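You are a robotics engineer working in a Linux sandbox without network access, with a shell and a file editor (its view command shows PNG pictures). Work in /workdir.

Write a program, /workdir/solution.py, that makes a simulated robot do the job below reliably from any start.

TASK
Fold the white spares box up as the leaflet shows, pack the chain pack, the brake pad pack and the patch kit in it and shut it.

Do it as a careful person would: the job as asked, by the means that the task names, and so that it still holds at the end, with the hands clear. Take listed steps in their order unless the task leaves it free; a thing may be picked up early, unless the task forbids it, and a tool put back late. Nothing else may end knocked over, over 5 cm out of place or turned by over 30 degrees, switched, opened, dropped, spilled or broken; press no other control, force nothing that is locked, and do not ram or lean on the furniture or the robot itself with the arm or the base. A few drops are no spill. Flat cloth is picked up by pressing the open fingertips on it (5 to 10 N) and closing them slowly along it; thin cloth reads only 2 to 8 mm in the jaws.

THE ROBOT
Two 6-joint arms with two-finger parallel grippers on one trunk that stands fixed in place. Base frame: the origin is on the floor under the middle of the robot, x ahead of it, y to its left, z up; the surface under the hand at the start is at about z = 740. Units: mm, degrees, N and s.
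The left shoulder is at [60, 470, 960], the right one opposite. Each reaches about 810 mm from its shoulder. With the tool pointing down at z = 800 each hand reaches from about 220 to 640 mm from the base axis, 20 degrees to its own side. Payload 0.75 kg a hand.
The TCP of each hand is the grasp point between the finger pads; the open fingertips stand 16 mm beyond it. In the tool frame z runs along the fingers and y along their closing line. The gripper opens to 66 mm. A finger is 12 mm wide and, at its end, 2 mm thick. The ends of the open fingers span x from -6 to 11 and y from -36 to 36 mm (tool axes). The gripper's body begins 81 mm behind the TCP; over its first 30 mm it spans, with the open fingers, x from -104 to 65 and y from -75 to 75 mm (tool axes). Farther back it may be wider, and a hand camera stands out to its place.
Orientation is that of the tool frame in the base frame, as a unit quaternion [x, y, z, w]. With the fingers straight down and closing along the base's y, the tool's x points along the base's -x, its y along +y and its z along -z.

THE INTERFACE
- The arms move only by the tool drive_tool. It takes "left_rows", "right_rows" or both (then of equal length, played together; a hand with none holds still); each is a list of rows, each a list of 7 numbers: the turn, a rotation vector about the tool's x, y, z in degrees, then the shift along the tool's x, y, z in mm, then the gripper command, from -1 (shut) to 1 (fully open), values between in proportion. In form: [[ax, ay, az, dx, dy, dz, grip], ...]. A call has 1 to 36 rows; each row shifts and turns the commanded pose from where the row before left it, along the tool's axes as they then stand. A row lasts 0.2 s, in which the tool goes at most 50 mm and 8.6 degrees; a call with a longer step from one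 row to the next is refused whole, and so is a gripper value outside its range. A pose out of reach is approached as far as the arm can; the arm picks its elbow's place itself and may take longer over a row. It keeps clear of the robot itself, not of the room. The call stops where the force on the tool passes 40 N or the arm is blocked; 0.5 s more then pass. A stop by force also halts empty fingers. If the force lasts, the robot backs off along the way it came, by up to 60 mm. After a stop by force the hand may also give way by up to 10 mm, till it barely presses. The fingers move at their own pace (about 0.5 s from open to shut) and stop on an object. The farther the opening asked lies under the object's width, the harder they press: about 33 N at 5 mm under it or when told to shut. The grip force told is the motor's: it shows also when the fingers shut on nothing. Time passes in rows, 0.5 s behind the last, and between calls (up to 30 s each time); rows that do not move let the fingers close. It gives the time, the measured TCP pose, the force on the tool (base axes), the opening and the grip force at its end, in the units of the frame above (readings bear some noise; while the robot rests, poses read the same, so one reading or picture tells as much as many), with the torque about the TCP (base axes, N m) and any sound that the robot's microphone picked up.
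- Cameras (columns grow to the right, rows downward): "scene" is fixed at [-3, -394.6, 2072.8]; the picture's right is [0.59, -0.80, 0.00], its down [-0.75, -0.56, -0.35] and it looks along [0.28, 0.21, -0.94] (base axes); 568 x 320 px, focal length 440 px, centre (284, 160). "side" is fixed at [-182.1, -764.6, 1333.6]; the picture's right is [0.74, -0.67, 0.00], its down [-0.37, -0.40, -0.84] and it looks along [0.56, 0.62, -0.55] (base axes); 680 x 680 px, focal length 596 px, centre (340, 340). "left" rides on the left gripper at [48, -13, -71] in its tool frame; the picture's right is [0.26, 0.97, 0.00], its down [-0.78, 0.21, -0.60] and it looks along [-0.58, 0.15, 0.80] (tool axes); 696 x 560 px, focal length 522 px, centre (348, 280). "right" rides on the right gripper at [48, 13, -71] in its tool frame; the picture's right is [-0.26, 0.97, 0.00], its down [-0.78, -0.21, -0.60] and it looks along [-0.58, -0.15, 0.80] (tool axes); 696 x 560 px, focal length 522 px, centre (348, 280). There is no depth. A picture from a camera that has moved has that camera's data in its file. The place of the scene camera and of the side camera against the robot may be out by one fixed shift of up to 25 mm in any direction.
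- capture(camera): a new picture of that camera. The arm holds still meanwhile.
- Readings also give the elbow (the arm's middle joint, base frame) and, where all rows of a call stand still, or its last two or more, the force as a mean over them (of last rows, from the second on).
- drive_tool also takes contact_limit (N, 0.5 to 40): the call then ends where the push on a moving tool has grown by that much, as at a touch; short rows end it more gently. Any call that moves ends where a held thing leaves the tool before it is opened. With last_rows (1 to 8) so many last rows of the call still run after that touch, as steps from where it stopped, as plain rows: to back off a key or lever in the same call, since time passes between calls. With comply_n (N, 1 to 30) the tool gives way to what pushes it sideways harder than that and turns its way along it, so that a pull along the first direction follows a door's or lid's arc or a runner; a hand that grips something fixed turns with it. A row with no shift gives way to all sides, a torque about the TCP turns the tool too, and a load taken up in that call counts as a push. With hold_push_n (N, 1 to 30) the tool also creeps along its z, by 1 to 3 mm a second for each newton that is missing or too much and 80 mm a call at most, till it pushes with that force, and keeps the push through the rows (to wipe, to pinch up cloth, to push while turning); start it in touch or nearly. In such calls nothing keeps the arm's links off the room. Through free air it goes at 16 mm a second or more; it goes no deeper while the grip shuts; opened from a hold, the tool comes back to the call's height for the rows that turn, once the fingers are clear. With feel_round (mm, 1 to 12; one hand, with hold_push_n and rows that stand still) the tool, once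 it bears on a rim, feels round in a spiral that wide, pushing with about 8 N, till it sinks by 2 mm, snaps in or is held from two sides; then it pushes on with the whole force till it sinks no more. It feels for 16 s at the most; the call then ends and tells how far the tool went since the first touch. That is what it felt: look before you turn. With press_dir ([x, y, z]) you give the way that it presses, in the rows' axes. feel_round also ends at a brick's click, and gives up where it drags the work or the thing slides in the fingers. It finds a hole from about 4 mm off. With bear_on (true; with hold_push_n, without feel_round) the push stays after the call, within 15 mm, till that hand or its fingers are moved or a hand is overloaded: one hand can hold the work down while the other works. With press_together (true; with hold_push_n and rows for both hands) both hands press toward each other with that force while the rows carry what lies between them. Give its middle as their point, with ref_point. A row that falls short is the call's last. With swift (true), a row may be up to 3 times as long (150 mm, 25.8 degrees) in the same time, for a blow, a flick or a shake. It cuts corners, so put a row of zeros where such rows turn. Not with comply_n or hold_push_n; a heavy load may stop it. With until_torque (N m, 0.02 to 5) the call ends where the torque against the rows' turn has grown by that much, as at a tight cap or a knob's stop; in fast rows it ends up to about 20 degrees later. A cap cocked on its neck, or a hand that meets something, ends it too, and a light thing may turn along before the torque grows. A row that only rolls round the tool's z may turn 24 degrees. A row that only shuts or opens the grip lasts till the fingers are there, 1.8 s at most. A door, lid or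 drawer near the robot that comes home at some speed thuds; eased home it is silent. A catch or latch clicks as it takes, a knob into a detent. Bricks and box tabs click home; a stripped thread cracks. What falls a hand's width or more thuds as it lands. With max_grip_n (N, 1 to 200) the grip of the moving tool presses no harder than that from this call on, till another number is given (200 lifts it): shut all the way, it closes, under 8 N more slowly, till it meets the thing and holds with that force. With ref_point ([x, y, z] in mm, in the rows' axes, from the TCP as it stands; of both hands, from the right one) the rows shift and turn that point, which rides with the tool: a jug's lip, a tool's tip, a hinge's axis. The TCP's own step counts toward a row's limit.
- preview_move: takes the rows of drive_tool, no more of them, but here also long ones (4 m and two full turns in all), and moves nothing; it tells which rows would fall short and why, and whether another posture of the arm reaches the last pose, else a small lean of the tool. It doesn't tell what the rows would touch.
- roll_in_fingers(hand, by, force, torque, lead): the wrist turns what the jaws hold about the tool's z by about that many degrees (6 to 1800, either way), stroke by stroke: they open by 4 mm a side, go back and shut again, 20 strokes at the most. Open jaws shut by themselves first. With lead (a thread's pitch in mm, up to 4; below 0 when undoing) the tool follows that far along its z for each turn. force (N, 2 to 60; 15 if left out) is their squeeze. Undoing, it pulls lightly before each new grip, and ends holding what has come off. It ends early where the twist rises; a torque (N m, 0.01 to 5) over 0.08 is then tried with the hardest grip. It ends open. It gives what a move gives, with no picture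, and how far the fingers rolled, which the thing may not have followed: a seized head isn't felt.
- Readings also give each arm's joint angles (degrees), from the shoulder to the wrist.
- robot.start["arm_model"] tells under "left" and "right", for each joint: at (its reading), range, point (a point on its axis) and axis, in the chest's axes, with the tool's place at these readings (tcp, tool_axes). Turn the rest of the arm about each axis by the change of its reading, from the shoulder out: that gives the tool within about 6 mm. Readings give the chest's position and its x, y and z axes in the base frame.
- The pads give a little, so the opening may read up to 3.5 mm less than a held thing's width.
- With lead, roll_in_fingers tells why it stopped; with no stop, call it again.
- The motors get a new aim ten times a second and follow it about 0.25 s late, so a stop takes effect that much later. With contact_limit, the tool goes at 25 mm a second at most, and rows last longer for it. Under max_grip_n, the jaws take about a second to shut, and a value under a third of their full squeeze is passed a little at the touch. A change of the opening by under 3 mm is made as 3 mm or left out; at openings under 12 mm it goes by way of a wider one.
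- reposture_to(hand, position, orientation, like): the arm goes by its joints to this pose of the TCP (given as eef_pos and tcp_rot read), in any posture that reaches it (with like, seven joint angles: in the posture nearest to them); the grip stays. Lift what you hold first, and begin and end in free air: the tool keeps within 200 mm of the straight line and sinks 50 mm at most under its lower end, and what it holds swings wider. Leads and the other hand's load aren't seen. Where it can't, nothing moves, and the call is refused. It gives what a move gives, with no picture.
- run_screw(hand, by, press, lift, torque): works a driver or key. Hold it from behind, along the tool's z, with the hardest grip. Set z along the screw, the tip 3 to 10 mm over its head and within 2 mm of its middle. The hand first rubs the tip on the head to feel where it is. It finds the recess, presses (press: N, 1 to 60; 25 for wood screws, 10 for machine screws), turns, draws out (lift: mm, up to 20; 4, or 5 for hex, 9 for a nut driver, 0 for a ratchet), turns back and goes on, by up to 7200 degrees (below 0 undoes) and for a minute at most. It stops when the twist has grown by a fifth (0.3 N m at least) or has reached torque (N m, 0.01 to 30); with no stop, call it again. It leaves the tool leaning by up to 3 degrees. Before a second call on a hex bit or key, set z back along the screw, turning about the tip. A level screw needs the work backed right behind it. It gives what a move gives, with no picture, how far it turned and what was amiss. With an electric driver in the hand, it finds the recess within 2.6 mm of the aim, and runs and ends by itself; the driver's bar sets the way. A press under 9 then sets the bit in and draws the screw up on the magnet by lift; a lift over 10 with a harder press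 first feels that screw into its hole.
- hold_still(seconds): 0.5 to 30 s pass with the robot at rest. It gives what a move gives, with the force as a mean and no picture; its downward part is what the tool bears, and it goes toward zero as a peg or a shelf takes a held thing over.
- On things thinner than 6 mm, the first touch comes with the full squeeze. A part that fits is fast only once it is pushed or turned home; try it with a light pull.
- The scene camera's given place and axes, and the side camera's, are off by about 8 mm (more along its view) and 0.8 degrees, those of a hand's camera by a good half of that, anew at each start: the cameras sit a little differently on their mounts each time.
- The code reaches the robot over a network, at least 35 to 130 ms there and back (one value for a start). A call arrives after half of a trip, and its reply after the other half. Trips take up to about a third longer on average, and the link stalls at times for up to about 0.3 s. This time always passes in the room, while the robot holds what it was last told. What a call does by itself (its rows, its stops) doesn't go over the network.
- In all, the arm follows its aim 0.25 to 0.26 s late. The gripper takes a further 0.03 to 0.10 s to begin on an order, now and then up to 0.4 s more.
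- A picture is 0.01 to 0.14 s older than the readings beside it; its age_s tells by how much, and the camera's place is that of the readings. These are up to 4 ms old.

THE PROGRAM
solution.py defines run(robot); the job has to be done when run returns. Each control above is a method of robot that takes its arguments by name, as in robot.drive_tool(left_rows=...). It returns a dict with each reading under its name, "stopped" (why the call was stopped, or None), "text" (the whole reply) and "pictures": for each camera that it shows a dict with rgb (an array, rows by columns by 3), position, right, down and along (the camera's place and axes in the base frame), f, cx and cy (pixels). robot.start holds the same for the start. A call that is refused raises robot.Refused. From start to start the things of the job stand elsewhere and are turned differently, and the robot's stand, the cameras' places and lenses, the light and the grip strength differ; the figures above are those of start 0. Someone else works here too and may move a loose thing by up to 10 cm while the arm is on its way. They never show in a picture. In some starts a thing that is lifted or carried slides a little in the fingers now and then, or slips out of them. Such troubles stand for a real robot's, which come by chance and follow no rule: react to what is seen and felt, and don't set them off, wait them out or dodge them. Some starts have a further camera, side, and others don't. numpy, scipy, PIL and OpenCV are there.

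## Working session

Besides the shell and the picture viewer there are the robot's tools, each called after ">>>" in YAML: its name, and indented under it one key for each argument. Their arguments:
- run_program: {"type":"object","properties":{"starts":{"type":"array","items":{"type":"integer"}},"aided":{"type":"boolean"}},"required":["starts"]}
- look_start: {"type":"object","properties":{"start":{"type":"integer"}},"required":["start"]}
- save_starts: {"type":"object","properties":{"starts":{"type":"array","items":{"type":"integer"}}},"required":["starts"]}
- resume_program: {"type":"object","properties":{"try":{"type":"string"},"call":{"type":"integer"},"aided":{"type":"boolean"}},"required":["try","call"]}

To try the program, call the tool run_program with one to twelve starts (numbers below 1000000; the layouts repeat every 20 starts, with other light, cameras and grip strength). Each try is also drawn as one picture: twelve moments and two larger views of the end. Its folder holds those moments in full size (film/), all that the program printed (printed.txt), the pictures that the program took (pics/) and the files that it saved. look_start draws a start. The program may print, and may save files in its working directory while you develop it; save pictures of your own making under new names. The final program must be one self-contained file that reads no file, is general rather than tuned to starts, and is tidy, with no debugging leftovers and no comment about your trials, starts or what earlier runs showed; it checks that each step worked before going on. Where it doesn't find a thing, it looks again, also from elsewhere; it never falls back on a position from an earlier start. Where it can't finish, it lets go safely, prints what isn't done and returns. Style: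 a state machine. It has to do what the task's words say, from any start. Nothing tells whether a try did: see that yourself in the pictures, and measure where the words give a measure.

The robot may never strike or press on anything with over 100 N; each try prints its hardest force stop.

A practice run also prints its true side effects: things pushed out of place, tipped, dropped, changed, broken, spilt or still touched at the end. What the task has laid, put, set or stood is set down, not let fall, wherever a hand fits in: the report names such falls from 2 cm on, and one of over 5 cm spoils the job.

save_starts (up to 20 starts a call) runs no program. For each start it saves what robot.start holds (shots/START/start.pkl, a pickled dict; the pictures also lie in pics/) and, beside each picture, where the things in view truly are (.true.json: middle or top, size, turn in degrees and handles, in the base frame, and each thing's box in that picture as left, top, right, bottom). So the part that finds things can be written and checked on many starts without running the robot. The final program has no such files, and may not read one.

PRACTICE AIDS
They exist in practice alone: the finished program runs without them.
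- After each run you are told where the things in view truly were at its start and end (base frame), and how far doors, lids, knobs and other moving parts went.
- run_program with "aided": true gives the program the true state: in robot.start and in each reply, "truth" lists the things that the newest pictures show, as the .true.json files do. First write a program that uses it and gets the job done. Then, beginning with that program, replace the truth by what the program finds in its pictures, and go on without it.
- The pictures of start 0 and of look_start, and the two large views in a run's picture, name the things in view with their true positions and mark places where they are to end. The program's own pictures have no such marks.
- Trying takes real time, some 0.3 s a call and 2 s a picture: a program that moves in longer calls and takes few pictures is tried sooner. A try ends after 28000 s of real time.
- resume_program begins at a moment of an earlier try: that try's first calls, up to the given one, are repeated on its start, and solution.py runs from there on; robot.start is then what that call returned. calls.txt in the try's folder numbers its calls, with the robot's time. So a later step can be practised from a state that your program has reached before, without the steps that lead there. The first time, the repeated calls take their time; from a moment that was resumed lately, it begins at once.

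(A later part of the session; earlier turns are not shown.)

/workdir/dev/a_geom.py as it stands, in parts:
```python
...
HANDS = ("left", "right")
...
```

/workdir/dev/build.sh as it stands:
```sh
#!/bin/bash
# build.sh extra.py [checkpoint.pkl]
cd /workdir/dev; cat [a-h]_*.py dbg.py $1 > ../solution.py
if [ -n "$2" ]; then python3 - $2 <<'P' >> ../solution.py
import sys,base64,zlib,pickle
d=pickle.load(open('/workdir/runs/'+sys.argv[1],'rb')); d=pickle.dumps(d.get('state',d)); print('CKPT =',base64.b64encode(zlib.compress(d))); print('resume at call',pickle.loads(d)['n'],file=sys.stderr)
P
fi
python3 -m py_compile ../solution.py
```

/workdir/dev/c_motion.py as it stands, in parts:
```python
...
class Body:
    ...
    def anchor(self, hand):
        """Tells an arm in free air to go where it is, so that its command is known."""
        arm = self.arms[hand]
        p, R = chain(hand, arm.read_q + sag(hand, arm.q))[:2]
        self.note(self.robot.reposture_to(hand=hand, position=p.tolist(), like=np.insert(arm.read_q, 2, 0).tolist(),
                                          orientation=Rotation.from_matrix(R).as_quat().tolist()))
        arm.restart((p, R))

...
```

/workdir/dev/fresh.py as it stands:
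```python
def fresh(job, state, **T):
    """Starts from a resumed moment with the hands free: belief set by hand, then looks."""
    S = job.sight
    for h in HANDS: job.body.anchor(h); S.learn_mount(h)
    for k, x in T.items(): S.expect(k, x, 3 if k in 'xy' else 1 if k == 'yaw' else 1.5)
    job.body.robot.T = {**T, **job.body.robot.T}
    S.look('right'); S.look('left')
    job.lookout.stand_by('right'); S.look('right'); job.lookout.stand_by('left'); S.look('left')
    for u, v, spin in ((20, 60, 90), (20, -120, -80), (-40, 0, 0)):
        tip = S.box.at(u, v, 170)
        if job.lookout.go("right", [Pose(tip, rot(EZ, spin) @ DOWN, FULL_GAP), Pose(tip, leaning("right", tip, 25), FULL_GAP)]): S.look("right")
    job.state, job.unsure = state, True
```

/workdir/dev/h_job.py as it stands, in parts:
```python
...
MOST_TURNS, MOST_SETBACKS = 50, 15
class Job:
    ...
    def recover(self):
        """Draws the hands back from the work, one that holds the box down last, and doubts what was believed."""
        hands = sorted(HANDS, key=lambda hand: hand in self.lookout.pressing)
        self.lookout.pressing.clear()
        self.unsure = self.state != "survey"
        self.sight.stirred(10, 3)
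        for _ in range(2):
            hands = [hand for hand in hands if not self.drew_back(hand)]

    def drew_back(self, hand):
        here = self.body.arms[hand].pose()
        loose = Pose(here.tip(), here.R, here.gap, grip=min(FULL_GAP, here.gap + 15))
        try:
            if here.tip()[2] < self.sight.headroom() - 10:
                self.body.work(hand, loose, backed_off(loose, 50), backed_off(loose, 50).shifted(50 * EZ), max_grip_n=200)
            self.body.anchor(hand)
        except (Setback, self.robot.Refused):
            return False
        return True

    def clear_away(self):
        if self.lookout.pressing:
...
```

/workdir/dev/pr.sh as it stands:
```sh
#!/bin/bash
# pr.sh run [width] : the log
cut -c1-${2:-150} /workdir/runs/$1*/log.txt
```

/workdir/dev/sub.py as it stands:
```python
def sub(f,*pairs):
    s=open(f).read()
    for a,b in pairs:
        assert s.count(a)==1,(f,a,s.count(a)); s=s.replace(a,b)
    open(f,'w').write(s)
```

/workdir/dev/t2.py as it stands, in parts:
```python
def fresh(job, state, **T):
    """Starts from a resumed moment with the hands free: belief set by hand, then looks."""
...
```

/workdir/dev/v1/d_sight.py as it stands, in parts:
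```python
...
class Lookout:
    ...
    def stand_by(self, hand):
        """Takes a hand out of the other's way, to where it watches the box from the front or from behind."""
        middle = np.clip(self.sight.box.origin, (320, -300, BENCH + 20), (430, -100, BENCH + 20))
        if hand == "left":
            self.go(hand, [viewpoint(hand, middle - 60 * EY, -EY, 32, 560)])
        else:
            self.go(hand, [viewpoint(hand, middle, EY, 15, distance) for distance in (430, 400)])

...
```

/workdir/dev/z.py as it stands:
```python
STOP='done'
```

>>> resume_program:
  try: "112_start214"
  call: 187
  aided: true

```text
start 214: the program ran to its end; ended at 725 s after 137 calls; force stops 2, the hardest at 40 N; side effects: none; picture: runs/119_start214/film.png
truly, at the start (base frame, mm): white spares box middle [401.0, -214.0, 741.0], turned 179.0 degrees; chain pack middle [487.0, 89.0, 759.0], turned -79.0 degrees; white spares box inside top [401.0, -216.0, 743.0], turned 179.0 degrees; brake pad pack middle [401.0, 74.0, 758.0], turned -82.0 degrees; patch kit middle [317.0, 59.0, 758.0], turned -86.0 degrees; white spares box right side middle [278.0, -211.0, 741.0], turned to 0.0 degrees (shut 90.0, open 0.0); white spares box right front ear middle [280.0, -104.0, 741.0], turned to -0.0 degrees (shut 90.0, open 0.0); spares board middle [401.0, 74.0, 744.0], turned -80.0 degrees; white spares box front wall middle [403.0, -106.0, 741.0], turned to -0.0 degrees (shut 90.0, open 0.0); white spares box right back ear middle [275.0, -319.0, 741.0], turned to 0.0 degrees (shut 90.0, open 0.0); white spares box wall top middle [404.0, -76.0, 741.0], turned to -0.0 degrees (shut 90.0, open 0.0); white spares box inner wall middle [405.0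, -47.0, 741.0], turned to -0.0 degrees (shut 90.0, open 0.0); white spares box back wall middle [398.0, -322.0, 741.0], turned to -0.0 degrees (shut 90.0, open 0.0); white spares box left side middle [524.0, -217.0, 741.0], turned to 0.0 degrees (shut 90.0, open 0.0); white spares box left front ear middle [526.0, -110.0, 741.0], turned to -0.0 degrees (shut 90.0, open 0.0); white spares box right lid wing middle [283.0, -426.0, 741.0], turned to 0.0 degrees (shut 90.0, open 0.0)
truly, at the end (base frame, mm): white spares box middle [373.0, -238.0, 742.0], turned 177.0 degrees; chain pack middle [487.0, 89.0, 759.0], turned -79.0 degrees; white spares box inside top [373.0, -240.0, 743.0], turned 177.0 degrees; brake pad pack middle [401.0, 74.0, 758.0], turned -82.0 degrees; patch kit middle [317.0, 59.0, 758.0], turned -86.0 degrees; white spares box lid middle [360.0, -449.0, 741.0], turned to 0.1 degrees (shut 90.0, open 0.0); spares board middle [401.0, 74.0, 744.0], turned -80.0 degrees; white spares box right back ear middle [300.0, -311.0, 770.0], turned to 93.0 degrees (shut 90.0, open 0.0); white spares box right lid wing middle [248.0, -446.0, 742.0], turned to 0.5 degrees (shut 90.0, open 0.0); white spares box lid flap middle [355.0, -548.0, 742.0], turned to 0.0 degrees (shut 90.0, open 0.0); white spares box left back ear middle [436.0, -318.0, 769.0], turned to 94.1 degrees (shut 90.0, open 0.0); white spares box back wall middle [366.0, -346.0, 742.0], turned to 0.0 degrees (shut 90.0, open 0.0); white spares box left lid wing middle [473.0, -459.0, 742.0], turned to 0.5 degrees (shut 90.0, open 0.0); white spares box inner wall middle [383.0, -71.0, 742.0], turned to 0.3 degrees (shut 90.0, open 0.0); white spares box right side middle [275.0, -233.0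, 769.0], turned to 86.5 degrees (shut 90.0, open 0.0); white spares box wall top middle [381.0, -100.0, 742.0], turned to 0.4 degrees (shut 90.0, open 0.0)
truly, parts that move: white spares box right side turns from 90 (shut) to 0 (open) degrees: 0 at the start, 0 to 144.2 on the way, 86.5 at the end; white spares box right front ear turns from 90 (shut) to 0 (open) degrees: -0 at the start, -18 to 149.7 on the way, 88.9 at the end; white spares box front wall turns from 90 (shut) to 0 (open) degrees: -0 at the start, -3.2 to 0.9 on the way, -0.9 at the end; white spares box right back ear turns from 90 (shut) to 0 (open) degrees: 0 at the start, -18.3 to 157.7 on the way, 93 at the end; white spares box wall top turns from 90 (shut) to 0 (open) degrees: -0 at the start, -0.2 to 1.3 on the way, 0.4 at the end; white spares box inner wall turns from 90 (shut) to 0 (open) degrees: -0 at the start, -0 to 2.2 on the way, 0.3 at the end; white spares box back wall turns from 90 (shut) to 0 (open) degrees: -0 at the start, -1.2 to 0.2 on the way, 0 at the end; white spares box left side turns from 90 (shut) to 0 (open) degrees: 0 at the start, 0 to 149.9 on the way, 88.9 at the end
The box is folded, packed and shut, but a tab of its front wall was not heard to click home.
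```

```bash
cd /workdir; dev/pr.sh 119 260
```

```text
16  > x=372 y=-246 FS=89 NS=86 FFE=-16 NFE=-6 FBE=-16 NBE=-7 
34 fold_ FFE  > FFE=90  f19 151
53 fold_ NFE  > x=366 y=-242 yaw=-3 NFE=3  f15 MEET right hand out of reach, approached as far as the arm can: row 7 (row 7: the arm would meet the other arm; short by 2.0 mm and 3.0 degrees) !! a pose is out of reach 
57  >   !! stopped in row 11 (left hand): FORCE 40 N (the readings are from after the 
60  >  || !! stopped in row 8 (left hand): FORCE 40 N (the readings are from after the 
83 fold_ NFE  > x=371 || f14 MEET right hand out of reach, approached as far as the arm can: row 3 (row 3: the arm would meet the other arm; short by 3.0 mm and 4.0 degrees) !! a pose is out of reach MEET right hand out of reach, approached as far as the arm c
95 carry  >  
112 fold_ NFE  > NFE=89  f14 150
122 fold_ FBE  > FBE=94  158
132 fold_ NBE  > NBE=93  158
== rim @134 t=709
== done @134 t=709
x=373 y=-238 yaw=-3 FS=89 NS=86 FFE=90 NFE=89 FBE=94 NBE=93
```

```bash
cd /workdir/dev; python3 - <<'P'
from sub import sub
sub('h_job.py',
('''        """Draws the hands back from the work, one that holds the box down last, and doubts what was believed."""
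        hands = sorted(HANDS, key=lambda hand: hand in self.lookout.pressing)
''','''        """Draws the hands back and doubts what was believed. One that holds the box down waits till the other is aside."""
        holding = set(self.lookout.pressing)
        hands = sorted(HANDS, key=lambda hand: hand in holding)
'''),
('''if not self.drew_back(hand)]
''','''if not self.drew_back(hand, aside=bool(holding - {hand}))]
'''),
('def drew_back(self, hand):','def drew_back(self, hand, aside):'),
('''            self.body.anchor(hand)
        except (Setback, self.robot.Refused):
            return False
''','''            self.body.anchor(hand)
            if aside:
                self.lookout.stand_by(hand)
        except (Setback, self.robot.Refused):
            return False
'''))
P
./build.sh t2.py
```

```text
(no output)
```

>>> resume_program:
  try: "112_start214"
  call: 187
  aided: true

```text
start 214: the program ran to its end; ended at 722 s after 134 calls; force stops 0; side effects: none; picture: runs/120_start214/film.png
truly, at the start (base frame, mm): white spares box middle [401.0, -214.0, 741.0], turned 179.0 degrees; chain pack middle [487.0, 89.0, 759.0], turned -79.0 degrees; white spares box inside top [401.0, -216.0, 743.0], turned 179.0 degrees; brake pad pack middle [401.0, 74.0, 758.0], turned -82.0 degrees; patch kit middle [317.0, 59.0, 758.0], turned -86.0 degrees; white spares box right side middle [278.0, -211.0, 741.0], turned to 0.0 degrees (shut 90.0, open 0.0); white spares box right front ear middle [280.0, -104.0, 741.0], turned to -0.0 degrees (shut 90.0, open 0.0); spares board middle [401.0, 74.0, 744.0], turned -80.0 degrees; white spares box front wall middle [403.0, -106.0, 741.0], turned to -0.0 degrees (shut 90.0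, open 0.0); white spares box right back ear middle [275.0, -319.0, 741.0], turned to 0.0 degrees (shut 90.0, open 0.0); white spares box wall top middle [404.0, -76.0, 741.0], turned to -0.0 degrees (shut 90.0, open 0.0); white spares box inner wall middle [405.0, -47.0, 741.0], turned to -0.0 degrees (shut 90.0, open 0.0); white spares box back wall middle [398.0, -322.0, 741.0], turned to -0.0 degrees (shut 90.0, open 0.0); white spares box left side middle [524.0, -217.0, 741.0], turned to 0.0 degrees (shut 90.0, open 0.0); white spares box left front ear middle [526.0, -110.0, 741.0], turned to -0.0 degrees (shut 90.0, open 0.0); white spares box right lid wing middle [283.0, -426.0, 741.0], turned to 0.0 degrees (shut 90.0, open 0.0)
truly, at the end (base frame, mm): white spares box middle [370.0, -245.0, 742.0], turned 179.0 degrees; chain pack middle [487.0, 89.0, 759.0], turned -79.0 degrees; white spares box inside top [370.0, -247.0, 743.0], turned 179.0 degrees; brake pad pack middle [401.0, 74.0, 758.0], turned -82.0 degrees; patch kit middle [317.0, 59.0, 758.0], turned -86.0 degrees; white spares box lid middle [365.0, -456.0, 741.0], turned to 0.1 degrees (shut 90.0, open 0.0); spares board middle [401.0, 74.0, 744.0], turned -80.0 degrees; white spares box right back ear middle [299.0, -320.0, 770.0], turned to 93.3 degrees (shut 90.0, open 0.0); white spares box right lid wing middle [252.0, -457.0, 742.0], turned to 0.5 degrees (shut 90.0, open 0.0); white spares box lid flap middle [363.0, -555.0, 742.0], turned to 0.0 degrees (shut 90.0, open 0.0); white spares box back wall middle [367.0, -353.0, 742.0], turned to 0.1 degrees (shut 90.0, open 0.0); white spares box left back ear middle [436.0, -323.0, 769.0], turned to 92.7 degrees (shut 90.0, open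 0.0); white spares box left lid wing middle [477.0, -462.0, 742.0], turned to 0.5 degrees (shut 90.0, open 0.0); white spares box inner wall middle [373.0, -77.0, 742.0], turned to 0.2 degrees (shut 90.0, open 0.0); white spares box right side middle [271.0, -243.0, 768.0], turned to 86.5 degrees (shut 90.0, open 0.0); white spares box wall top middle [373.0, -107.0, 742.0], turned to 0.4 degrees (shut 90.0, open 0.0)
truly, parts that move: white spares box right side turns from 90 (shut) to 0 (open) degrees: 0 at the start, 0 to 90 on the way, 86.5 at the end; white spares box right front ear turns from 90 (shut) to 0 (open) degrees: -0 at the start, -10.5 to 150.4 on the way, 89.3 at the end; white spares box front wall turns from 90 (shut) to 0 (open) degrees: -0 at the start, -3.5 to 0.1 on the way, -0.8 at the end; white spares box right back ear turns from 90 (shut) to 0 (open) degrees: 0 at the start, -6.7 to 158.1 on the way, 93.3 at the end; white spares box wall top turns from 90 (shut) to 0 (open) degrees: -0 at the start, -0.1 to 1.3 on the way, 0.4 at the end; white spares box inner wall turns from 90 (shut) to 0 (open) degrees: -0 at the start, -0 to 2.3 on the way, 0.2 at the end; white spares box back wall turns from 90 (shut) to 0 (open) degrees: -0 at the start, -1.1 to 0.3 on the way, 0.1 at the end; white spares box left side turns from 90 (shut) to 0 (open) degrees: 0 at the start, 0 to 89.6 on the way, 88.6 at the end
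The box is folded, packed and shut, but a tab of its front wall was not heard to click home.
```

```bash
cd /workdir; dev/pr.sh 120 600 | sed 's/right hand out of reach, approached as far as the arm can//g'
```

```text
16  > x=372 y=-246 FS=89 NS=86 FFE=-16 NFE=-6 FBE=-16 NBE=-7 
34 fold_ FFE  > FFE=90  f19 151
54 fold_ NFE  > x=367 yaw=-2 NFE=5 | f15 MEET : row 7 (row 7: the arm would meet the other arm; short by 2.0 mm and 3.0 degrees) !! a pose is out of reach
63 carry  >  
83 fold_ NFE  > y=-242 | f11 MEET : row 3 (row 3: the arm would meet the other arm; short by 2.0 mm and 5.0 degrees) !! a pose is out of reach MEET : row 3 (row 3: the arm would meet the other arm; short by 22.0 mm and 0.0 degrees)
92 carry  >  
109 fold_ NFE  > y=-246 NFE=89  f16 150
119 fold_ FBE  > FBE=93  157
129 fold_ NBE  > NBE=93  158
== rim @131 t=706
== done @131 t=706
x=370 y=-245 yaw=-1 FS=89 NS=86 FFE=90 NFE=89 FBE=93 NBE=93
```

```bash
cd /workdir/dev
./build.sh z.py
```

```text
(no output)
```

>>> run_program:
  starts: [221,222,223,224,225,226,227,228,229,230]
  aided: true

```text
start 221: the program ran to its end; ended at 1399 s after 579 calls; force stops 0; side effects: none; picture: runs/121_start221/film.png
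truly, at the start (base frame, mm): white spares box middle [431.0, -94.0, 741.0], turned 152.0 degrees; chain pack middle [487.0, 261.0, 759.0], turned -96.0 degrees; white spares box inside top [430.0, -95.0, 743.0], turned 152.0 degrees; brake pad pack middle [400.0, 273.0, 758.0], turned -99.0 degrees; patch kit middle [316.0, 284.0, 758.0], turned -103.0 degrees; white spares box right side middle [322.0, -36.0, 741.0], turned to 0.0 degrees (shut 90.0, open 0.0); white spares box right back ear middle [272.0, -132.0, 741.0], turned to 0.0 degrees (shut 90.0, open 0.0); white spares box right front ear middle [372.0, 59.0, 741.0], turned to -0.0 degrees (shut 90.0, open 0.0); white spares box back wall middle [380.0, -190.0, 741.0], turned to -0.0 degrees (shut 90.0, open 0.0); white spares box right lid wing middle [231.0, -231.0, 741.0], turned to 0.0 degrees (shut 90.0, open 0.0); white spares box front wall middle [481.0, 2.0, 741.0], turned to -0.0 degrees (shut 90.0, open 0.0); white spares box lid middle [332.0, -281.0, 741.0], turned to -0.0 degrees (shut 90.0, open 0.0); white spares box wall top middle [495.0, 28.0, 741.0], turned to -0.0 degrees (shut 90.0, open 0.0); spares board middle [400.0, 273.0, 744.0], turned -97.0 degrees; white spares box inner wall middle [509.0, 54.0, 741.0], turned to -0.0 degrees (shut 90.0, open 0.0); white spares box left side middle [540.0, -151.0, 741.0], turned to 0.0 degrees (shut 90.0, open 0.0)
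truly, at the end (base frame, mm): white spares box middle [346.0, -123.0, 741.0], turned 178.0 degrees; chain pack middle [403.0, -126.0, 753.0], turned -92.0 degrees; white spares box inside top [346.0, -124.0, 743.0], turned 178.0 degrees; patch kit middle [347.0, -115.0, 752.0], turned -92.0 degrees; white spares box back wall middle [343.0, -205.0, 768.0], turned to 87.8 degrees (shut 90.0, open 0.0); white spares box right back ear middle [276.0, -199.0, 768.0], turned to 89.7 degrees (shut 90.0, open 0.0); white spares box left back ear middle [411.0, -204.0, 768.0], turned to 89.5 degrees (shut 90.0, open 0.0); spares board middle [400.0, 273.0, 744.0], turned -97.0 degrees; white spares box lid middle [346.0, -130.0, 791.0], turned to 94.7 degrees (shut 90.0, open 0.0); white spares box right lid wing middle [254.0, -124.0, 771.0], turned to 91.0 degrees (shut 90.0, open 0.0); white spares box right side middle [250.0, -119.0, 768.0], turned to 89.7 degrees (shut 90.0, open 0.0); white spares box left lid wing middle [438.0, -131.0, 771.0], turned to 90.6 degrees (shut 90.0, open 0.0); white spares box wall top middle [349.0, -44.0, 795.0], turned to 86.2 degrees (shut 90.0, open 0.0); white spares box left side middle [443.0, -126.0, 768.0], turned to 90.0 degrees (shut 90.0, open 0.0); white spares box right front ear middle [282.0, -42.0, 768.0], turned to 89.6 degrees (shut 90.0, open 0.0); white spares box front wall middle [349.0, -41.0, 768.0], turned to 89.5 degrees (shut 90.0, open 0.0)
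truly, parts that move: white spares box right side turns from 90 (shut) to 0 (open) degrees: 0 at the start, 0 to 145.9 on the way, 89.7 at the end; white spares box right back ear turns from 90 (shut) to 0 (open) degrees: 0 at the start, -22.7 to 157.6 on the way, 89.7 at the end; white spares box right front ear turns from 90 (shut) to 0 (open) degrees: -0 at the start, -22.5 to 150.4 on the way, 89.6 at the end; white spares box back wall turns from 90 (shut) to 0 (open) degrees: -0 at the start, -0.7 to 90.6 on the way, 87.8 at the end; white spares box right lid wing turns from 90 (shut) to 0 (open) degrees: 0 at the start, 0 to 154.7 on the way, 91 at the end; white spares box front wall turns from 90 (shut) to 0 (open) degrees: -0 at the start, -1.7 to 90.5 on the way, 89.5 at the end; white spares box lid turns from 90 (shut) to 0 (open) degrees: -0 at the start, -0.3 to 94.7 on the way, 94.7 at the end; white spares box wall top turns from 90 (shut) to 0 (open) degrees: -0 at the start, -0.1 to 128.6 on the way, 86.2 at the end
The box is folded, packed and shut.

start 222: the program ran to its end; ended at 1331 s after 533 calls; force stops 0; side effects: none; picture: runs/121_start222/film.png
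truly, at the start (base frame, mm): white spares box middle [361.0, -222.0, 741.0], turned -175.0 degrees; chain pack middle [466.0, 124.0, 759.0], turned -79.0 degrees; white spares box inside top [361.0, -224.0, 743.0], turned -175.0 degrees; brake pad pack middle [380.0, 109.0, 758.0], turned -82.0 degrees; patch kit middle [296.0, 95.0, 758.0], turned -86.0 degrees; spares board middle [380.0, 109.0, 744.0], turned -80.0 degrees; white spares box back wall middle [370.0, -330.0, 741.0], turned to -0.0 degrees (shut 90.0, open 0.0); white spares box left side middle [484.0, -213.0, 741.0], turned to 0.0 degrees (shut 90.0, open 0.0); white spares box front wall middle [353.0, -114.0, 741.0], turned to -0.0 degrees (shut 90.0, open 0.0); white spares box right side middle [238.0, -232.0, 741.0], turned to 0.0 degrees (shut 90.0, open 0.0); white spares box left back ear middle [492.0, -320.0, 741.0], turned to 0.0 degrees (shut 90.0, open 0.0); white spares box wall top middle [350.0, -85.0, 741.0], turned to -0.0 degrees (shut 90.0, open 0.0); white spares box left front ear middle [475.0, -105.0, 741.0], turned to -0.0 degrees (shut 90.0, open 0.0); white spares box right back ear middle [247.0, -339.0, 741.0], turned to 0.0 degrees (shut 90.0, open 0.0); white spares box right front ear middle [230.0, -125.0, 741.0], turned to -0.0 degrees (shut 90.0, open 0.0); white spares box inner wall middle [348.0, -55.0, 741.0], turned to -0.0 degrees (shut 90.0, open 0.0)
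truly, at the end (base frame, mm): white spares box middle [343.0, -130.0, 741.0], turned 176.0 degrees; chain pack middle [395.0, -132.0, 753.0], turned -94.0 degrees; white spares box inside top [343.0, -132.0, 743.0], turned 176.0 degrees; brake pad pack middle [288.0, -115.0, 752.0], turned -94.0 degrees; patch kit middle [340.0, -120.0, 752.0], turned -94.0 degrees; white spares box back wall middle [338.0, -213.0, 768.0], turned to 87.7 degrees (shut 90.0, open 0.0); white spares box right back ear middle [271.0, -204.0, 768.0], turned to 89.7 degrees (shut 90.0, open 0.0); white spares box left back ear middle [405.0, -213.0, 768.0], turned to 89.5 degrees (shut 90.0, open 0.0); spares board middle [380.0, 109.0, 744.0], turned -80.0 degrees; white spares box lid middle [343.0, -137.0, 793.0], turned to 93.5 degrees (shut 90.0, open 0.0); white spares box right lid wing middle [252.0, -128.0, 772.0], turned to 93.1 degrees (shut 90.0, open 0.0); white spares box right side middle [247.0, -124.0, 768.0], turned to 89.5 degrees (shut 90.0, open 0.0); white spares box wall top middle [349.0, -52.0, 795.0], turned to 84.1 degrees (shut 90.0, open 0.0); white spares box left lid wing middle [433.0, -141.0, 772.0], turned to 93.8 degrees (shut 90.0, open 0.0); white spares box left side middle [439.0, -137.0, 768.0], turned to 90.5 degrees (shut 90.0, open 0.0); white spares box right front ear middle [281.0, -48.0, 768.0], turned to 89.6 degrees (shut 90.0, open 0.0)
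truly, parts that move: white spares box back wall turns from 90 (shut) to 0 (open) degrees: -0 at the start, -0.9 to 90.5 on the way, 87.7 at the end; white spares box left side turns from 90 (shut) to 0 (open) degrees: 0 at the start, 0 to 152.4 on the way, 90.5 at the end; white spares box front wall turns from 90 (shut) to 0 (open) degrees: -0 at the start, -1.8 to 90.6 on the way, 89.5 at the end; white spares box right side turns from 90 (shut) to 0 (open) degrees: 0 at the start, 0 to 145.4 on the way, 89.5 at the end; white spares box left back ear turns from 90 (shut) to 0 (open) degrees: 0 at the start, -43.4 to 157.5 on the way, 89.5 at the end; white spares box wall top turns from 90 (shut) to 0 (open) degrees: -0 at the start, -0.1 to 131.3 on the way, 84.1 at the end; white spares box left front ear turns from 90 (shut) to 0 (open) degrees: -0 at the start, -43.1 to 150.4 on the way, 89.6 at the end; white spares box right back ear turns from 90 (shut) to 0 (open) degrees: 0 at the start, -21.3 to 157.1 on the way, 89.7 at the end
The box is folded, packed and shut.

start 223: the program ran to its end; ended at 1319 s after 546 calls; force stops 0; side effects: none; picture: runs/121_start223/film.png
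truly, at the start (base frame, mm): white spares box middle [411.0, -222.0, 741.0], turned 174.0 degrees; chain pack middle [454.0, 134.0, 759.0], turned -82.0 degrees; white spares box inside top [411.0, -224.0, 743.0], turned 174.0 degrees; brake pad pack middle [366.0, 124.0, 758.0], turned -86.0 degrees; patch kit middle [282.0, 115.0, 758.0], turned -89.0 degrees; white spares box right side middle [289.0, -209.0, 741.0], turned to 0.0 degrees (shut 90.0, open 0.0); white spares box right front ear middle [301.0, -102.0, 741.0], turned to -0.0 degrees (shut 90.0, open 0.0); spares board middle [366.0, 124.0, 744.0], turned -84.0 degrees; white spares box front wall middle [423.0, -114.0, 741.0], turned to -0.0 degrees (shut 90.0, open 0.0); white spares box wall top middle [426.0, -85.0, 741.0], turned to -0.0 degrees (shut 90.0, open 0.0); white spares box inner wall middle [430.0, -55.0, 741.0], turned to -0.0 degrees (shut 90.0, open 0.0); white spares box right back ear middle [278.0, -316.0, 741.0], turned to 0.0 degrees (shut 90.0, open 0.0); white spares box back wall middle [400.0, -330.0, 741.0], turned to -0.0 degrees (shut 90.0, open 0.0); white spares box left side middle [534.0, -235.0, 741.0], turned to 0.0 degrees (shut 90.0, open 0.0); white spares box left front ear middle [545.0, -128.0, 741.0], turned to -0.0 degrees (shut 90.0, open 0.0); white spares box right lid wing middle [276.0, -423.0, 741.0], turned to 0.0 degrees (shut 90.0, open 0.0)
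truly, at the end (base frame, mm): white spares box middle [349.0, -122.0, 741.0], turned 177.0 degrees; chain pack middle [401.0, -127.0, 753.0], turned -93.0 degrees; white spares box inside top [349.0, -124.0, 743.0], turned 177.0 degrees; brake pad pack middle [291.0, -110.0, 752.0], turned -91.0 degrees; patch kit middle [344.0, -115.0, 752.0], turned -94.0 degrees; white spares box back wall middle [344.0, -205.0, 768.0], turned to 87.8 degrees (shut 90.0, open 0.0); white spares box right back ear middle [277.0, -197.0, 768.0], turned to 89.7 degrees (shut 90.0, open 0.0); spares board middle [366.0, 124.0, 744.0], turned -84.0 degrees; white spares box left back ear middle [412.0, -204.0, 768.0], turned to 89.6 degrees (shut 90.0, open 0.0); white spares box lid middle [348.0, -129.0, 791.0], turned to 94.7 degrees (shut 90.0, open 0.0); white spares box right lid wing middle [257.0, -122.0, 771.0], turned to 91.8 degrees (shut 90.0, open 0.0); white spares box right side middle [252.0, -117.0, 768.0], turned to 89.7 degrees (shut 90.0, open 0.0); white spares box left lid wing middle [440.0, -132.0, 771.0], turned to 92.6 degrees (shut 90.0, open 0.0); white spares box wall top middle [353.0, -44.0, 795.0], turned to 86.8 degrees (shut 90.0, open 0.0); white spares box left side middle [445.0, -128.0, 768.0], turned to 89.7 degrees (shut 90.0, open 0.0); white spares box right front ear middle [286.0, -40.0, 768.0], turned to 89.6 degrees (shut 90.0, open 0.0)
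truly, parts that move: white spares box right side turns from 90 (shut) to 0 (open) degrees: 0 at the start, 0 to 143.7 on the way, 89.7 at the end; white spares box right front ear turns from 90 (shut) to 0 (open) degrees: -0 at the start, -16.7 to 151.4 on the way, 89.6 at the end; white spares box front wall turns from 90 (shut) to 0 (open) degrees: -0 at the start, -1 to 90.5 on the way, 89.5 at the end; white spares box wall top turns from 90 (shut) to 0 (open) degrees: -0 at the start, -0.1 to 131.1 on the way, 86.8 at the end; white spares box inner wall turns from 90 (shut) to 0 (open) degrees: -0 at the start, -0.1 to 104.1 on the way, 92.4 at the end; white spares box right back ear turns from 90 (shut) to 0 (open) degrees: 0 at the start, -17 to 157.8 on the way, 89.7 at the end; white spares box back wall turns from 90 (shut) to 0 (open) degrees: -0 at the start, -1.1 to 90.6 on the way, 87.8 at the end; white spares box left side turns from 90 (shut) to 0 (open) degrees: 0 at the start, 0 to 148.4 on the way, 89.7 at the end
The box is folded, packed and shut.

start 224: the program ran to its end; ended at 1337 s after 552 calls; force stops 0; side effects: none; picture: runs/121_start224/film.png
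truly, at the start (base frame, mm): white spares box middle [393.0, -240.0, 741.0], turned -168.0 degrees; chain pack middle [471.0, 88.0, 759.0], turned -78.0 degrees; white spares box inside top [394.0, -242.0, 743.0], turned -168.0 degrees; brake pad pack middle [385.0, 72.0, 758.0], turned -82.0 degrees; patch kit middle [301.0, 57.0, 758.0], turned -85.0 degrees; spares board middle [385.0, 72.0, 744.0], turned -80.0 degrees; white spares box front wall middle [372.0, -134.0, 741.0], turned to -0.0 degrees (shut 90.0, open 0.0); white spares box right side middle [273.0, -265.0, 741.0], turned to 0.0 degrees (shut 90.0, open 0.0); white spares box wall top middle [366.0, -105.0, 741.0], turned to -0.0 degrees (shut 90.0, open 0.0); white spares box inner wall middle [360.0, -76.0, 741.0], turned to -0.0 degrees (shut 90.0, open 0.0); white spares box right front ear middle [251.0, -160.0, 741.0], turned to -0.0 degrees (shut 90.0, open 0.0); white spares box back wall middle [415.0, -346.0, 741.0], turned to -0.0 degrees (shut 90.0, open 0.0); white spares box left side middle [514.0, -216.0, 741.0], turned to 0.0 degrees (shut 90.0, open 0.0); white spares box left front ear middle [492.0, -110.0, 741.0], turned to -0.0 degrees (shut 90.0, open 0.0); white spares box right back ear middle [294.0, -370.0, 741.0], turned to 0.0 degrees (shut 90.0, open 0.0); white spares box left back ear middle [535.0, -321.0, 741.0], turned to 0.0 degrees (shut 90.0, open 0.0)
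truly, at the end (base frame, mm): white spares box middle [354.0, -121.0, 741.0], turned 178.0 degrees; chain pack middle [410.0, -120.0, 753.0], turned -95.0 degrees; white spares box inside top [354.0, -123.0, 743.0], turned 178.0 degrees; brake pad pack middle [295.0, -113.0, 752.0], turned -89.0 degrees; patch kit middle [353.0, -111.0, 752.0], turned -92.0 degrees; white spares box back wall middle [351.0, -204.0, 768.0], turned to 87.8 degrees (shut 90.0, open 0.0); white spares box right back ear middle [284.0, -197.0, 768.0], turned to 89.7 degrees (shut 90.0, open 0.0); white spares box left back ear middle [419.0, -202.0, 768.0], turned to 89.5 degrees (shut 90.0, open 0.0); white spares box lid middle [354.0, -128.0, 791.0], turned to 94.6 degrees (shut 90.0, open 0.0); spares board middle [385.0, 72.0, 744.0], turned -80.0 degrees; white spares box right lid wing middle [263.0, -122.0, 771.0], turned to 91.3 degrees (shut 90.0, open 0.0); white spares box right side middle [258.0, -117.0, 768.0], turned to 89.7 degrees (shut 90.0, open 0.0); white spares box wall top middle [357.0, -43.0, 795.0], turned to 84.9 degrees (shut 90.0, open 0.0); white spares box left lid wing middle [445.0, -129.0, 771.0], turned to 92.7 degrees (shut 90.0, open 0.0); white spares box left side middle [451.0, -125.0, 768.0], turned to 89.7 degrees (shut 90.0, open 0.0); white spares box right front ear middle [290.0, -40.0, 768.0], turned to 89.6 degrees (shut 90.0, open 0.0)
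truly, parts that move: white spares box front wall turns from 90 (shut) to 0 (open) degrees: -0 at the start, -1.5 to 90.5 on the way, 89.5 at the end; white spares box right side turns from 90 (shut) to 0 (open) degrees: 0 at the start, 0 to 145.8 on the way, 89.7 at the end; white spares box wall top turns from 90 (shut) to 0 (open) degrees: -0 at the start, -0.1 to 132.9 on the way, 84.9 at the end; white spares box inner wall turns from 90 (shut) to 0 (open) degrees: -0 at the start, -0 to 108.4 on the way, 94.3 at the end; white spares box right front ear turns from 90 (shut) to 0 (open) degrees: -0 at the start, -22.2 to 150.1 on the way, 89.6 at the end; white spares box back wall turns from 90 (shut) to 0 (open) degrees: -0 at the start, -0.8 to 90.5 on the way, 87.8 at the end; white spares box left side turns from 90 (shut) to 0 (open) degrees: 0 at the start, 0 to 148.3 on the way, 89.7 at the end; white spares box left front ear turns from 90 (shut) to 0 (open) degrees: -0 at the start, -27.9 to 149.8 on the way, 89.6 at the end
The box is folded, packed and shut.

start 225: the program ran to its end; ended at 1419 s after 589 calls; force stops 0; side effects: none; picture: runs/121_start225/film.png
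truly, at the start (base frame, mm): white spares box middle [453.0, -96.0, 741.0], turned -169.0 degrees; chain pack middle [480.0, 256.0, 759.0], turned -94.0 degrees; white spares box inside top [453.0, -98.0, 743.0], turned -169.0 degrees; brake pad pack middle [393.0, 264.0, 758.0], turned -97.0 degrees; patch kit middle [308.0, 272.0, 758.0], turned -101.0 degrees; white spares box right side middle [332.0, -119.0, 741.0], turned to 0.0 degrees (shut 90.0, open 0.0); white spares box right front ear middle [312.0, -14.0, 741.0], turned to -0.0 degrees (shut 90.0, open 0.0); spares board middle [393.0, 264.0, 744.0], turned -95.0 degrees; white spares box front wall middle [432.0, 10.0, 741.0], turned to -0.0 degrees (shut 90.0, open 0.0); white spares box right back ear middle [352.0, -225.0, 741.0], turned to 0.0 degrees (shut 90.0, open 0.0); white spares box wall top middle [427.0, 39.0, 741.0], turned to -0.0 degrees (shut 90.0, open 0.0); white spares box inner wall middle [421.0, 68.0, 741.0], turned to -0.0 degrees (shut 90.0, open 0.0); white spares box back wall middle [473.0, -203.0, 741.0], turned to -0.0 degrees (shut 90.0, open 0.0); white spares box left side middle [574.0, -73.0, 741.0], turned to 0.0 degrees (shut 90.0, open 0.0); white spares box left front ear middle [553.0, 32.0, 741.0], turned to -0.0 degrees (shut 90.0, open 0.0); white spares box right lid wing middle [382.0, -328.0, 741.0], turned to 0.0 degrees (shut 90.0, open 0.0)
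truly, at the end (base frame, mm): white spares box middle [343.0, -120.0, 741.0], turned 177.0 degrees; chain pack middle [396.0, -123.0, 753.0], turned -94.0 degrees; white spares box inside top [343.0, -121.0, 743.0], turned 177.0 degrees; brake pad pack middle [289.0, -108.0, 752.0], turned -92.0 degrees; patch kit middle [342.0, -111.0, 752.0], turned -92.0 degrees; white spares box back wall middle [339.0, -202.0, 768.0], turned to 88.3 degrees (shut 90.0, open 0.0); white spares box right back ear middle [272.0, -194.0, 768.0], turned to 90.3 degrees (shut 90.0, open 0.0); spares board middle [393.0, 264.0, 744.0], turned -95.0 degrees; white spares box left back ear middle [407.0, -201.0, 768.0], turned to 89.5 degrees (shut 90.0, open 0.0); white spares box lid middle [343.0, -126.0, 792.0], turned to 93.8 degrees (shut 90.0, open 0.0); white spares box right lid wing middle [251.0, -119.0, 771.0], turned to 89.2 degrees (shut 90.0, open 0.0); white spares box wall top middle [347.0, -41.0, 795.0], turned to 90.3 degrees (shut 90.0, open 0.0); white spares box right side middle [246.0, -115.0, 768.0], turned to 89.6 degrees (shut 90.0, open 0.0); white spares box left lid wing middle [434.0, -128.0, 771.0], turned to 90.8 degrees (shut 90.0, open 0.0); white spares box right front ear middle [279.0, -38.0, 768.0], turned to 89.6 degrees (shut 90.0, open 0.0); white spares box front wall middle [347.0, -38.0, 768.0], turned to 89.5 degrees (shut 90.0, open 0.0)
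truly, parts that move: white spares box right side turns from 90 (shut) to 0 (open) degrees: 0 at the start, 0 to 144.5 on the way, 89.6 at the end; white spares box right front ear turns from 90 (shut) to 0 (open) degrees: -0 at the start, -18.7 to 150.1 on the way, 89.6 at the end; white spares box front wall turns from 90 (shut) to 0 (open) degrees: -0 at the start, -2.1 to 90.5 on the way, 89.5 at the end; white spares box right back ear turns from 90 (shut) to 0 (open) degrees: 0 at the start, -18.9 to 157.5 on the way, 90.3 at the end; white spares box wall top turns from 90 (shut) to 0 (open) degrees: -0 at the start, -0 to 141.7 on the way, 90.3 at the end; white spares box inner wall turns from 90 (shut) to 0 (open) degrees: -0 at the start, -0 to 107.4 on the way, 88.9 at the end; white spares box back wall turns from 90 (shut) to 0 (open) degrees: -0 at the start, -1.1 to 90.5 on the way, 88.3 at the end; white spares box left side turns from 90 (shut) to 0 (open) degrees: 0 at the start, 0 to 148.3 on the way, 89.6 at the end
The box is folded, packed and shut.

start 226: the program ran to its end; ended at 1285 s after 510 calls; force stops 0; side effects: none; picture: runs/121_start226/film.png
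truly, at the start (base frame, mm): white spares box middle [384.0, -226.0, 741.0], turned 176.0 degrees; chain pack middle [500.0, 50.0, 759.0], turned -97.0 degrees; white spares box inside top [384.0, -228.0, 743.0], turned 176.0 degrees; brake pad pack middle [413.0, 63.0, 758.0], turned -100.0 degrees; patch kit middle [329.0, 75.0, 758.0], turned -104.0 degrees; white spares box back wall middle [377.0, -334.0, 741.0], turned to -0.0 degrees (shut 90.0, open 0.0); white spares box right side middle [261.0, -218.0, 741.0], turned to 0.0 degrees (shut 90.0, open 0.0); white spares box right back ear middle [254.0, -325.0, 741.0], turned to 0.0 degrees (shut 90.0, open 0.0); white spares box left side middle [507.0, -234.0, 741.0], turned to 0.0 degrees (shut 90.0, open 0.0); white spares box front wall middle [392.0, -118.0, 741.0], turned to -0.0 degrees (shut 90.0, open 0.0); white spares box left back ear middle [500.0, -342.0, 741.0], turned to 0.0 degrees (shut 90.0, open 0.0); spares board middle [413.0, 63.0, 744.0], turned -98.0 degrees; white spares box lid middle [370.0, -437.0, 741.0], turned to 0.0 degrees (shut 90.0, open 0.0); white spares box wall top middle [394.0, -88.0, 741.0], turned to -0.0 degrees (shut 90.0, open 0.0); white spares box right front ear middle [269.0, -111.0, 741.0], turned to -0.0 degrees (shut 90.0, open 0.0); white spares box inner wall middle [396.0, -59.0, 741.0], turned to -0.0 degrees (shut 90.0, open 0.0)
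truly, at the end (base frame, mm): white spares box middle [343.0, -116.0, 741.0], turned 177.0 degrees; chain pack middle [400.0, -120.0, 753.0], turned -92.0 degrees; white spares box inside top [343.0, -118.0, 743.0], turned 177.0 degrees; brake pad pack middle [291.0, -103.0, 752.0], turned -92.0 degrees; patch kit middle [344.0, -109.0, 752.0], turned -93.0 degrees; white spares box back wall middle [339.0, -199.0, 768.0], turned to 87.7 degrees (shut 90.0, open 0.0); white spares box right back ear middle [272.0, -191.0, 768.0], turned to 89.7 degrees (shut 90.0, open 0.0); white spares box left back ear middle [406.0, -198.0, 768.0], turned to 89.5 degrees (shut 90.0, open 0.0); white spares box lid middle [343.0, -123.0, 792.0], turned to 94.2 degrees (shut 90.0, open 0.0); white spares box right lid wing middle [251.0, -116.0, 771.0], turned to 88.8 degrees (shut 90.0, open 0.0); white spares box right side middle [247.0, -112.0, 768.0], turned to 89.7 degrees (shut 90.0, open 0.0); spares board middle [413.0, 63.0, 744.0], turned -98.0 degrees; white spares box wall top middle [347.0, -38.0, 795.0], turned to 85.6 degrees (shut 90.0, open 0.0); white spares box left lid wing middle [434.0, -125.0, 771.0], turned to 92.5 degrees (shut 90.0, open 0.0); white spares box left side middle [439.0, -121.0, 768.0], turned to 90.3 degrees (shut 90.0, open 0.0); white spares box right front ear middle [280.0, -35.0, 768.0], turned to 89.6 degrees (shut 90.0, open 0.0)
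truly, parts that move: white spares box back wall turns from 90 (shut) to 0 (open) degrees: -0 at the start, -0.6 to 90.5 on the way, 87.7 at the end; white spares box right side turns from 90 (shut) to 0 (open) degrees: 0 at the start, 0 to 148.3 on the way, 89.7 at the end; white spares box right back ear turns from 90 (shut) to 0 (open) degrees: 0 at the start, -28.3 to 157.6 on the way, 89.7 at the end; white spares box left side turns from 90 (shut) to 0 (open) degrees: 0 at the start, 0 to 154.8 on the way, 90.3 at the end; white spares box front wall turns from 90 (shut) to 0 (open) degrees: -0 at the start, -1.9 to 90.5 on the way, 89.5 at the end; white spares box left back ear turns from 90 (shut) to 0 (open) degrees: 0 at the start, -52.4 to 156.8 on the way, 89.5 at the end; white spares box lid turns from 90 (shut) to 0 (open) degrees: 0 at the start, -0.3 to 94.2 on the way, 94.2 at the end; white spares box wall top turns from 90 (shut) to 0 (open) degrees: -0 at the start, -0.1 to 127.8 on the way, 85.6 at the end
The box is folded, packed and shut.

start 227: the program ran to its end; ended at 1553 s after 672 calls; force stops 0; side effects: none; picture: runs/121_start227/film.png
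truly, at the start (base frame, mm): white spares box middle [358.0, -241.0, 741.0], turned -179.0 degrees; chain pack middle [481.0, 70.0, 759.0], turned -110.0 degrees; white spares box inside top [358.0, -243.0, 743.0], turned -179.0 degrees; brake pad pack middle [400.0, 103.0, 758.0], turned -114.0 degrees; patch kit middle [321.0, 134.0, 758.0], turned -117.0 degrees; white spares box left side middle [481.0, -239.0, 741.0], turned to 0.0 degrees (shut 90.0, open 0.0); box leaflet middle [651.0, -275.0, 873.0], turned -92.0 degrees; white spares box left back ear middle [482.0, -347.0, 741.0], turned to 0.0 degrees (shut 90.0, open 0.0); spares board middle [400.0, 103.0, 744.0], turned -112.0 degrees; white spares box back wall middle [359.0, -350.0, 741.0], turned to -0.0 degrees (shut 90.0, open 0.0); white spares box left front ear middle [479.0, -132.0, 741.0], turned to -0.0 degrees (shut 90.0, open 0.0); white spares box front wall middle [356.0, -133.0, 741.0], turned to -0.0 degrees (shut 90.0, open 0.0); white spares box wall top middle [356.0, -103.0, 741.0], turned to -0.0 degrees (shut 90.0, open 0.0); white spares box left lid wing middle [474.0, -454.0, 741.0], turned to 0.0 degrees (shut 90.0, open 0.0); white spares box inner wall middle [355.0, -74.0, 741.0], turned to -0.0 degrees (shut 90.0, open 0.0); white spares box lid middle [361.0, -453.0, 741.0], turned to 0.0 degrees (shut 90.0, open 0.0)
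truly, at the end (base frame, mm): white spares box middle [344.0, -122.0, 741.0], turned 177.0 degrees; chain pack middle [401.0, -124.0, 753.0], turned -93.0 degrees; white spares box inside top [344.0, -124.0, 743.0], turned 177.0 degrees; brake pad pack middle [288.0, -112.0, 752.0], turned -88.0 degrees; patch kit middle [344.0, -112.0, 752.0], turned -92.0 degrees; white spares box back wall middle [340.0, -205.0, 768.0], turned to 87.8 degrees (shut 90.0, open 0.0); white spares box right back ear middle [273.0, -198.0, 768.0], turned to 89.7 degrees (shut 90.0, open 0.0); white spares box left back ear middle [407.0, -204.0, 768.0], turned to 89.5 degrees (shut 90.0, open 0.0); white spares box lid middle [344.0, -129.0, 791.0], turned to 94.7 degrees (shut 90.0, open 0.0); spares board middle [400.0, 103.0, 744.0], turned -112.0 degrees; white spares box right lid wing middle [252.0, -123.0, 771.0], turned to 92.0 degrees (shut 90.0, open 0.0); white spares box right side middle [247.0, -118.0, 768.0], turned to 89.7 degrees (shut 90.0, open 0.0); white spares box wall top middle [347.0, -44.0, 795.0], turned to 86.1 degrees (shut 90.0, open 0.0); white spares box left lid wing middle [435.0, -131.0, 771.0], turned to 91.1 degrees (shut 90.0, open 0.0); white spares box left side middle [440.0, -127.0, 768.0], turned to 90.6 degrees (shut 90.0, open 0.0); white spares box right front ear middle [280.0, -41.0, 768.0], turned to 89.6 degrees (shut 90.0, open 0.0)
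truly, parts that move: white spares box left side turns from 90 (shut) to 0 (open) degrees: 0 at the start, 0 to 150.3 on the way, 90.6 at the end; white spares box left back ear turns from 90 (shut) to 0 (open) degrees: 0 at the start, -37 to 157.8 on the way, 89.5 at the end; white spares box back wall turns from 90 (shut) to 0 (open) degrees: -0 at the start, -0.6 to 90.5 on the way, 87.8 at the end; white spares box left front ear turns from 90 (shut) to 0 (open) degrees: -0 at the start, -36.6 to 149.9 on the way, 89.6 at the end; white spares box front wall turns from 90 (shut) to 0 (open) degrees: -0 at the start, -1.4 to 90.5 on the way, 89.5 at the end; white spares box wall top turns from 90 (shut) to 0 (open) degrees: -0 at the start, -0.1 to 135.5 on the way, 86.1 at the end; white spares box left lid wing turns from 90 (shut) to 0 (open) degrees: 0 at the start, 0 to 155 on the way, 91.1 at the end; white spares box inner wall turns from 90 (shut) to 0 (open) degrees: -0 at the start, -0 to 105.9 on the way, 93.1 at the end
The box is folded, packed and shut.

start 228: the program ran to its end; ended at 1402 s after 575 calls; force stops 0; side effects: none; picture: runs/121_start228/film.png
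truly, at the start (base frame, mm): white spares box middle [397.0, -220.0, 741.0], turned 176.0 degrees; chain pack middle [465.0, 96.0, 759.0], turned -95.0 degrees; white spares box inside top [397.0, -221.0, 743.0], turned 176.0 degrees; brake pad pack middle [377.0, 106.0, 758.0], turned -98.0 degrees; patch kit middle [293.0, 116.0, 758.0], turned -102.0 degrees; spares board middle [377.0, 106.0, 744.0], turned -96.0 degrees; white spares box right front ear middle [281.0, -105.0, 741.0], turned to -0.0 degrees (shut 90.0, open 0.0); white spares box front wall middle [404.0, -112.0, 741.0], turned to -0.0 degrees (shut 90.0, open 0.0); white spares box right side middle [274.0, -212.0, 741.0], turned to 0.0 degrees (shut 90.0, open 0.0); white spares box wall top middle [406.0, -82.0, 741.0], turned to -0.0 degrees (shut 90.0, open 0.0); white spares box inner wall middle [408.0, -52.0, 741.0], turned to -0.0 degrees (shut 90.0, open 0.0); white spares box back wall middle [390.0, -328.0, 741.0], turned to -0.0 degrees (shut 90.0, open 0.0); white spares box left front ear middle [527.0, -120.0, 741.0], turned to -0.0 degrees (shut 90.0, open 0.0); white spares box left side middle [520.0, -227.0, 741.0], turned to 0.0 degrees (shut 90.0, open 0.0); white spares box left back ear middle [513.0, -335.0, 741.0], turned to 0.0 degrees (shut 90.0, open 0.0); white spares box right lid wing middle [271.0, -427.0, 741.0], turned to 0.0 degrees (shut 90.0, open 0.0)
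truly, at the end (base frame, mm): white spares box middle [353.0, -116.0, 741.0], turned 177.0 degrees; chain pack middle [414.0, -121.0, 753.0], turned -93.0 degrees; white spares box inside top [353.0, -117.0, 743.0], turned 177.0 degrees; brake pad pack middle [302.0, -107.0, 752.0], turned -92.0 degrees; patch kit middle [357.0, -111.0, 752.0], turned -93.0 degrees; white spares box back wall middle [349.0, -198.0, 768.0], turned to 87.7 degrees (shut 90.0, open 0.0); white spares box right back ear middle [282.0, -191.0, 768.0], turned to 89.7 degrees (shut 90.0, open 0.0); white spares box left back ear middle [416.0, -197.0, 768.0], turned to 89.5 degrees (shut 90.0, open 0.0); white spares box lid middle [353.0, -123.0, 793.0], turned to 93.6 degrees (shut 90.0, open 0.0); spares board middle [377.0, 106.0, 744.0], turned -96.0 degrees; white spares box right lid wing middle [261.0, -115.0, 772.0], turned to 90.3 degrees (shut 90.0, open 0.0); white spares box right side middle [257.0, -111.0, 768.0], turned to 89.6 degrees (shut 90.0, open 0.0); white spares box wall top middle [357.0, -37.0, 795.0], turned to 84.2 degrees (shut 90.0, open 0.0); white spares box left lid wing middle [444.0, -124.0, 772.0], turned to 93.1 degrees (shut 90.0, open 0.0); white spares box left side middle [450.0, -120.0, 768.0], turned to 89.9 degrees (shut 90.0, open 0.0); white spares box right front ear middle [290.0, -34.0, 768.0], turned to 89.6 degrees (shut 90.0, open 0.0)
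truly, parts that move: white spares box right front ear turns from 90 (shut) to 0 (open) degrees: -0 at the start, -17.8 to 149.2 on the way, 89.6 at the end; white spares box front wall turns from 90 (shut) to 0 (open) degrees: -0 at the start, -2.2 to 90.6 on the way, 89.5 at the end; white spares box right side turns from 90 (shut) to 0 (open) degrees: 0 at the start, 0 to 144.1 on the way, 89.6 at the end; white spares box wall top turns from 90 (shut) to 0 (open) degrees: -0 at the start, -0 to 136.3 on the way, 84.2 at the end; white spares box inner wall turns from 90 (shut) to 0 (open) degrees: -0 at the start, -0 to 106.7 on the way, 95 at the end; white spares box back wall turns from 90 (shut) to 0 (open) degrees: -0 at the start, -0.9 to 90.5 on the way, 87.7 at the end; white spares box left front ear turns from 90 (shut) to 0 (open) degrees: -0 at the start, -23.4 to 150.6 on the way, 89.6 at the end; white spares box left side turns from 90 (shut) to 0 (open) degrees: 0 at the start, 0 to 146.3 on the way, 89.9 at the end
The box is folded, packed and shut.

start 229: the program ran to its end; ended at 1425 s after 592 calls; force stops 0; side effects: none; picture: runs/121_start229/film.png
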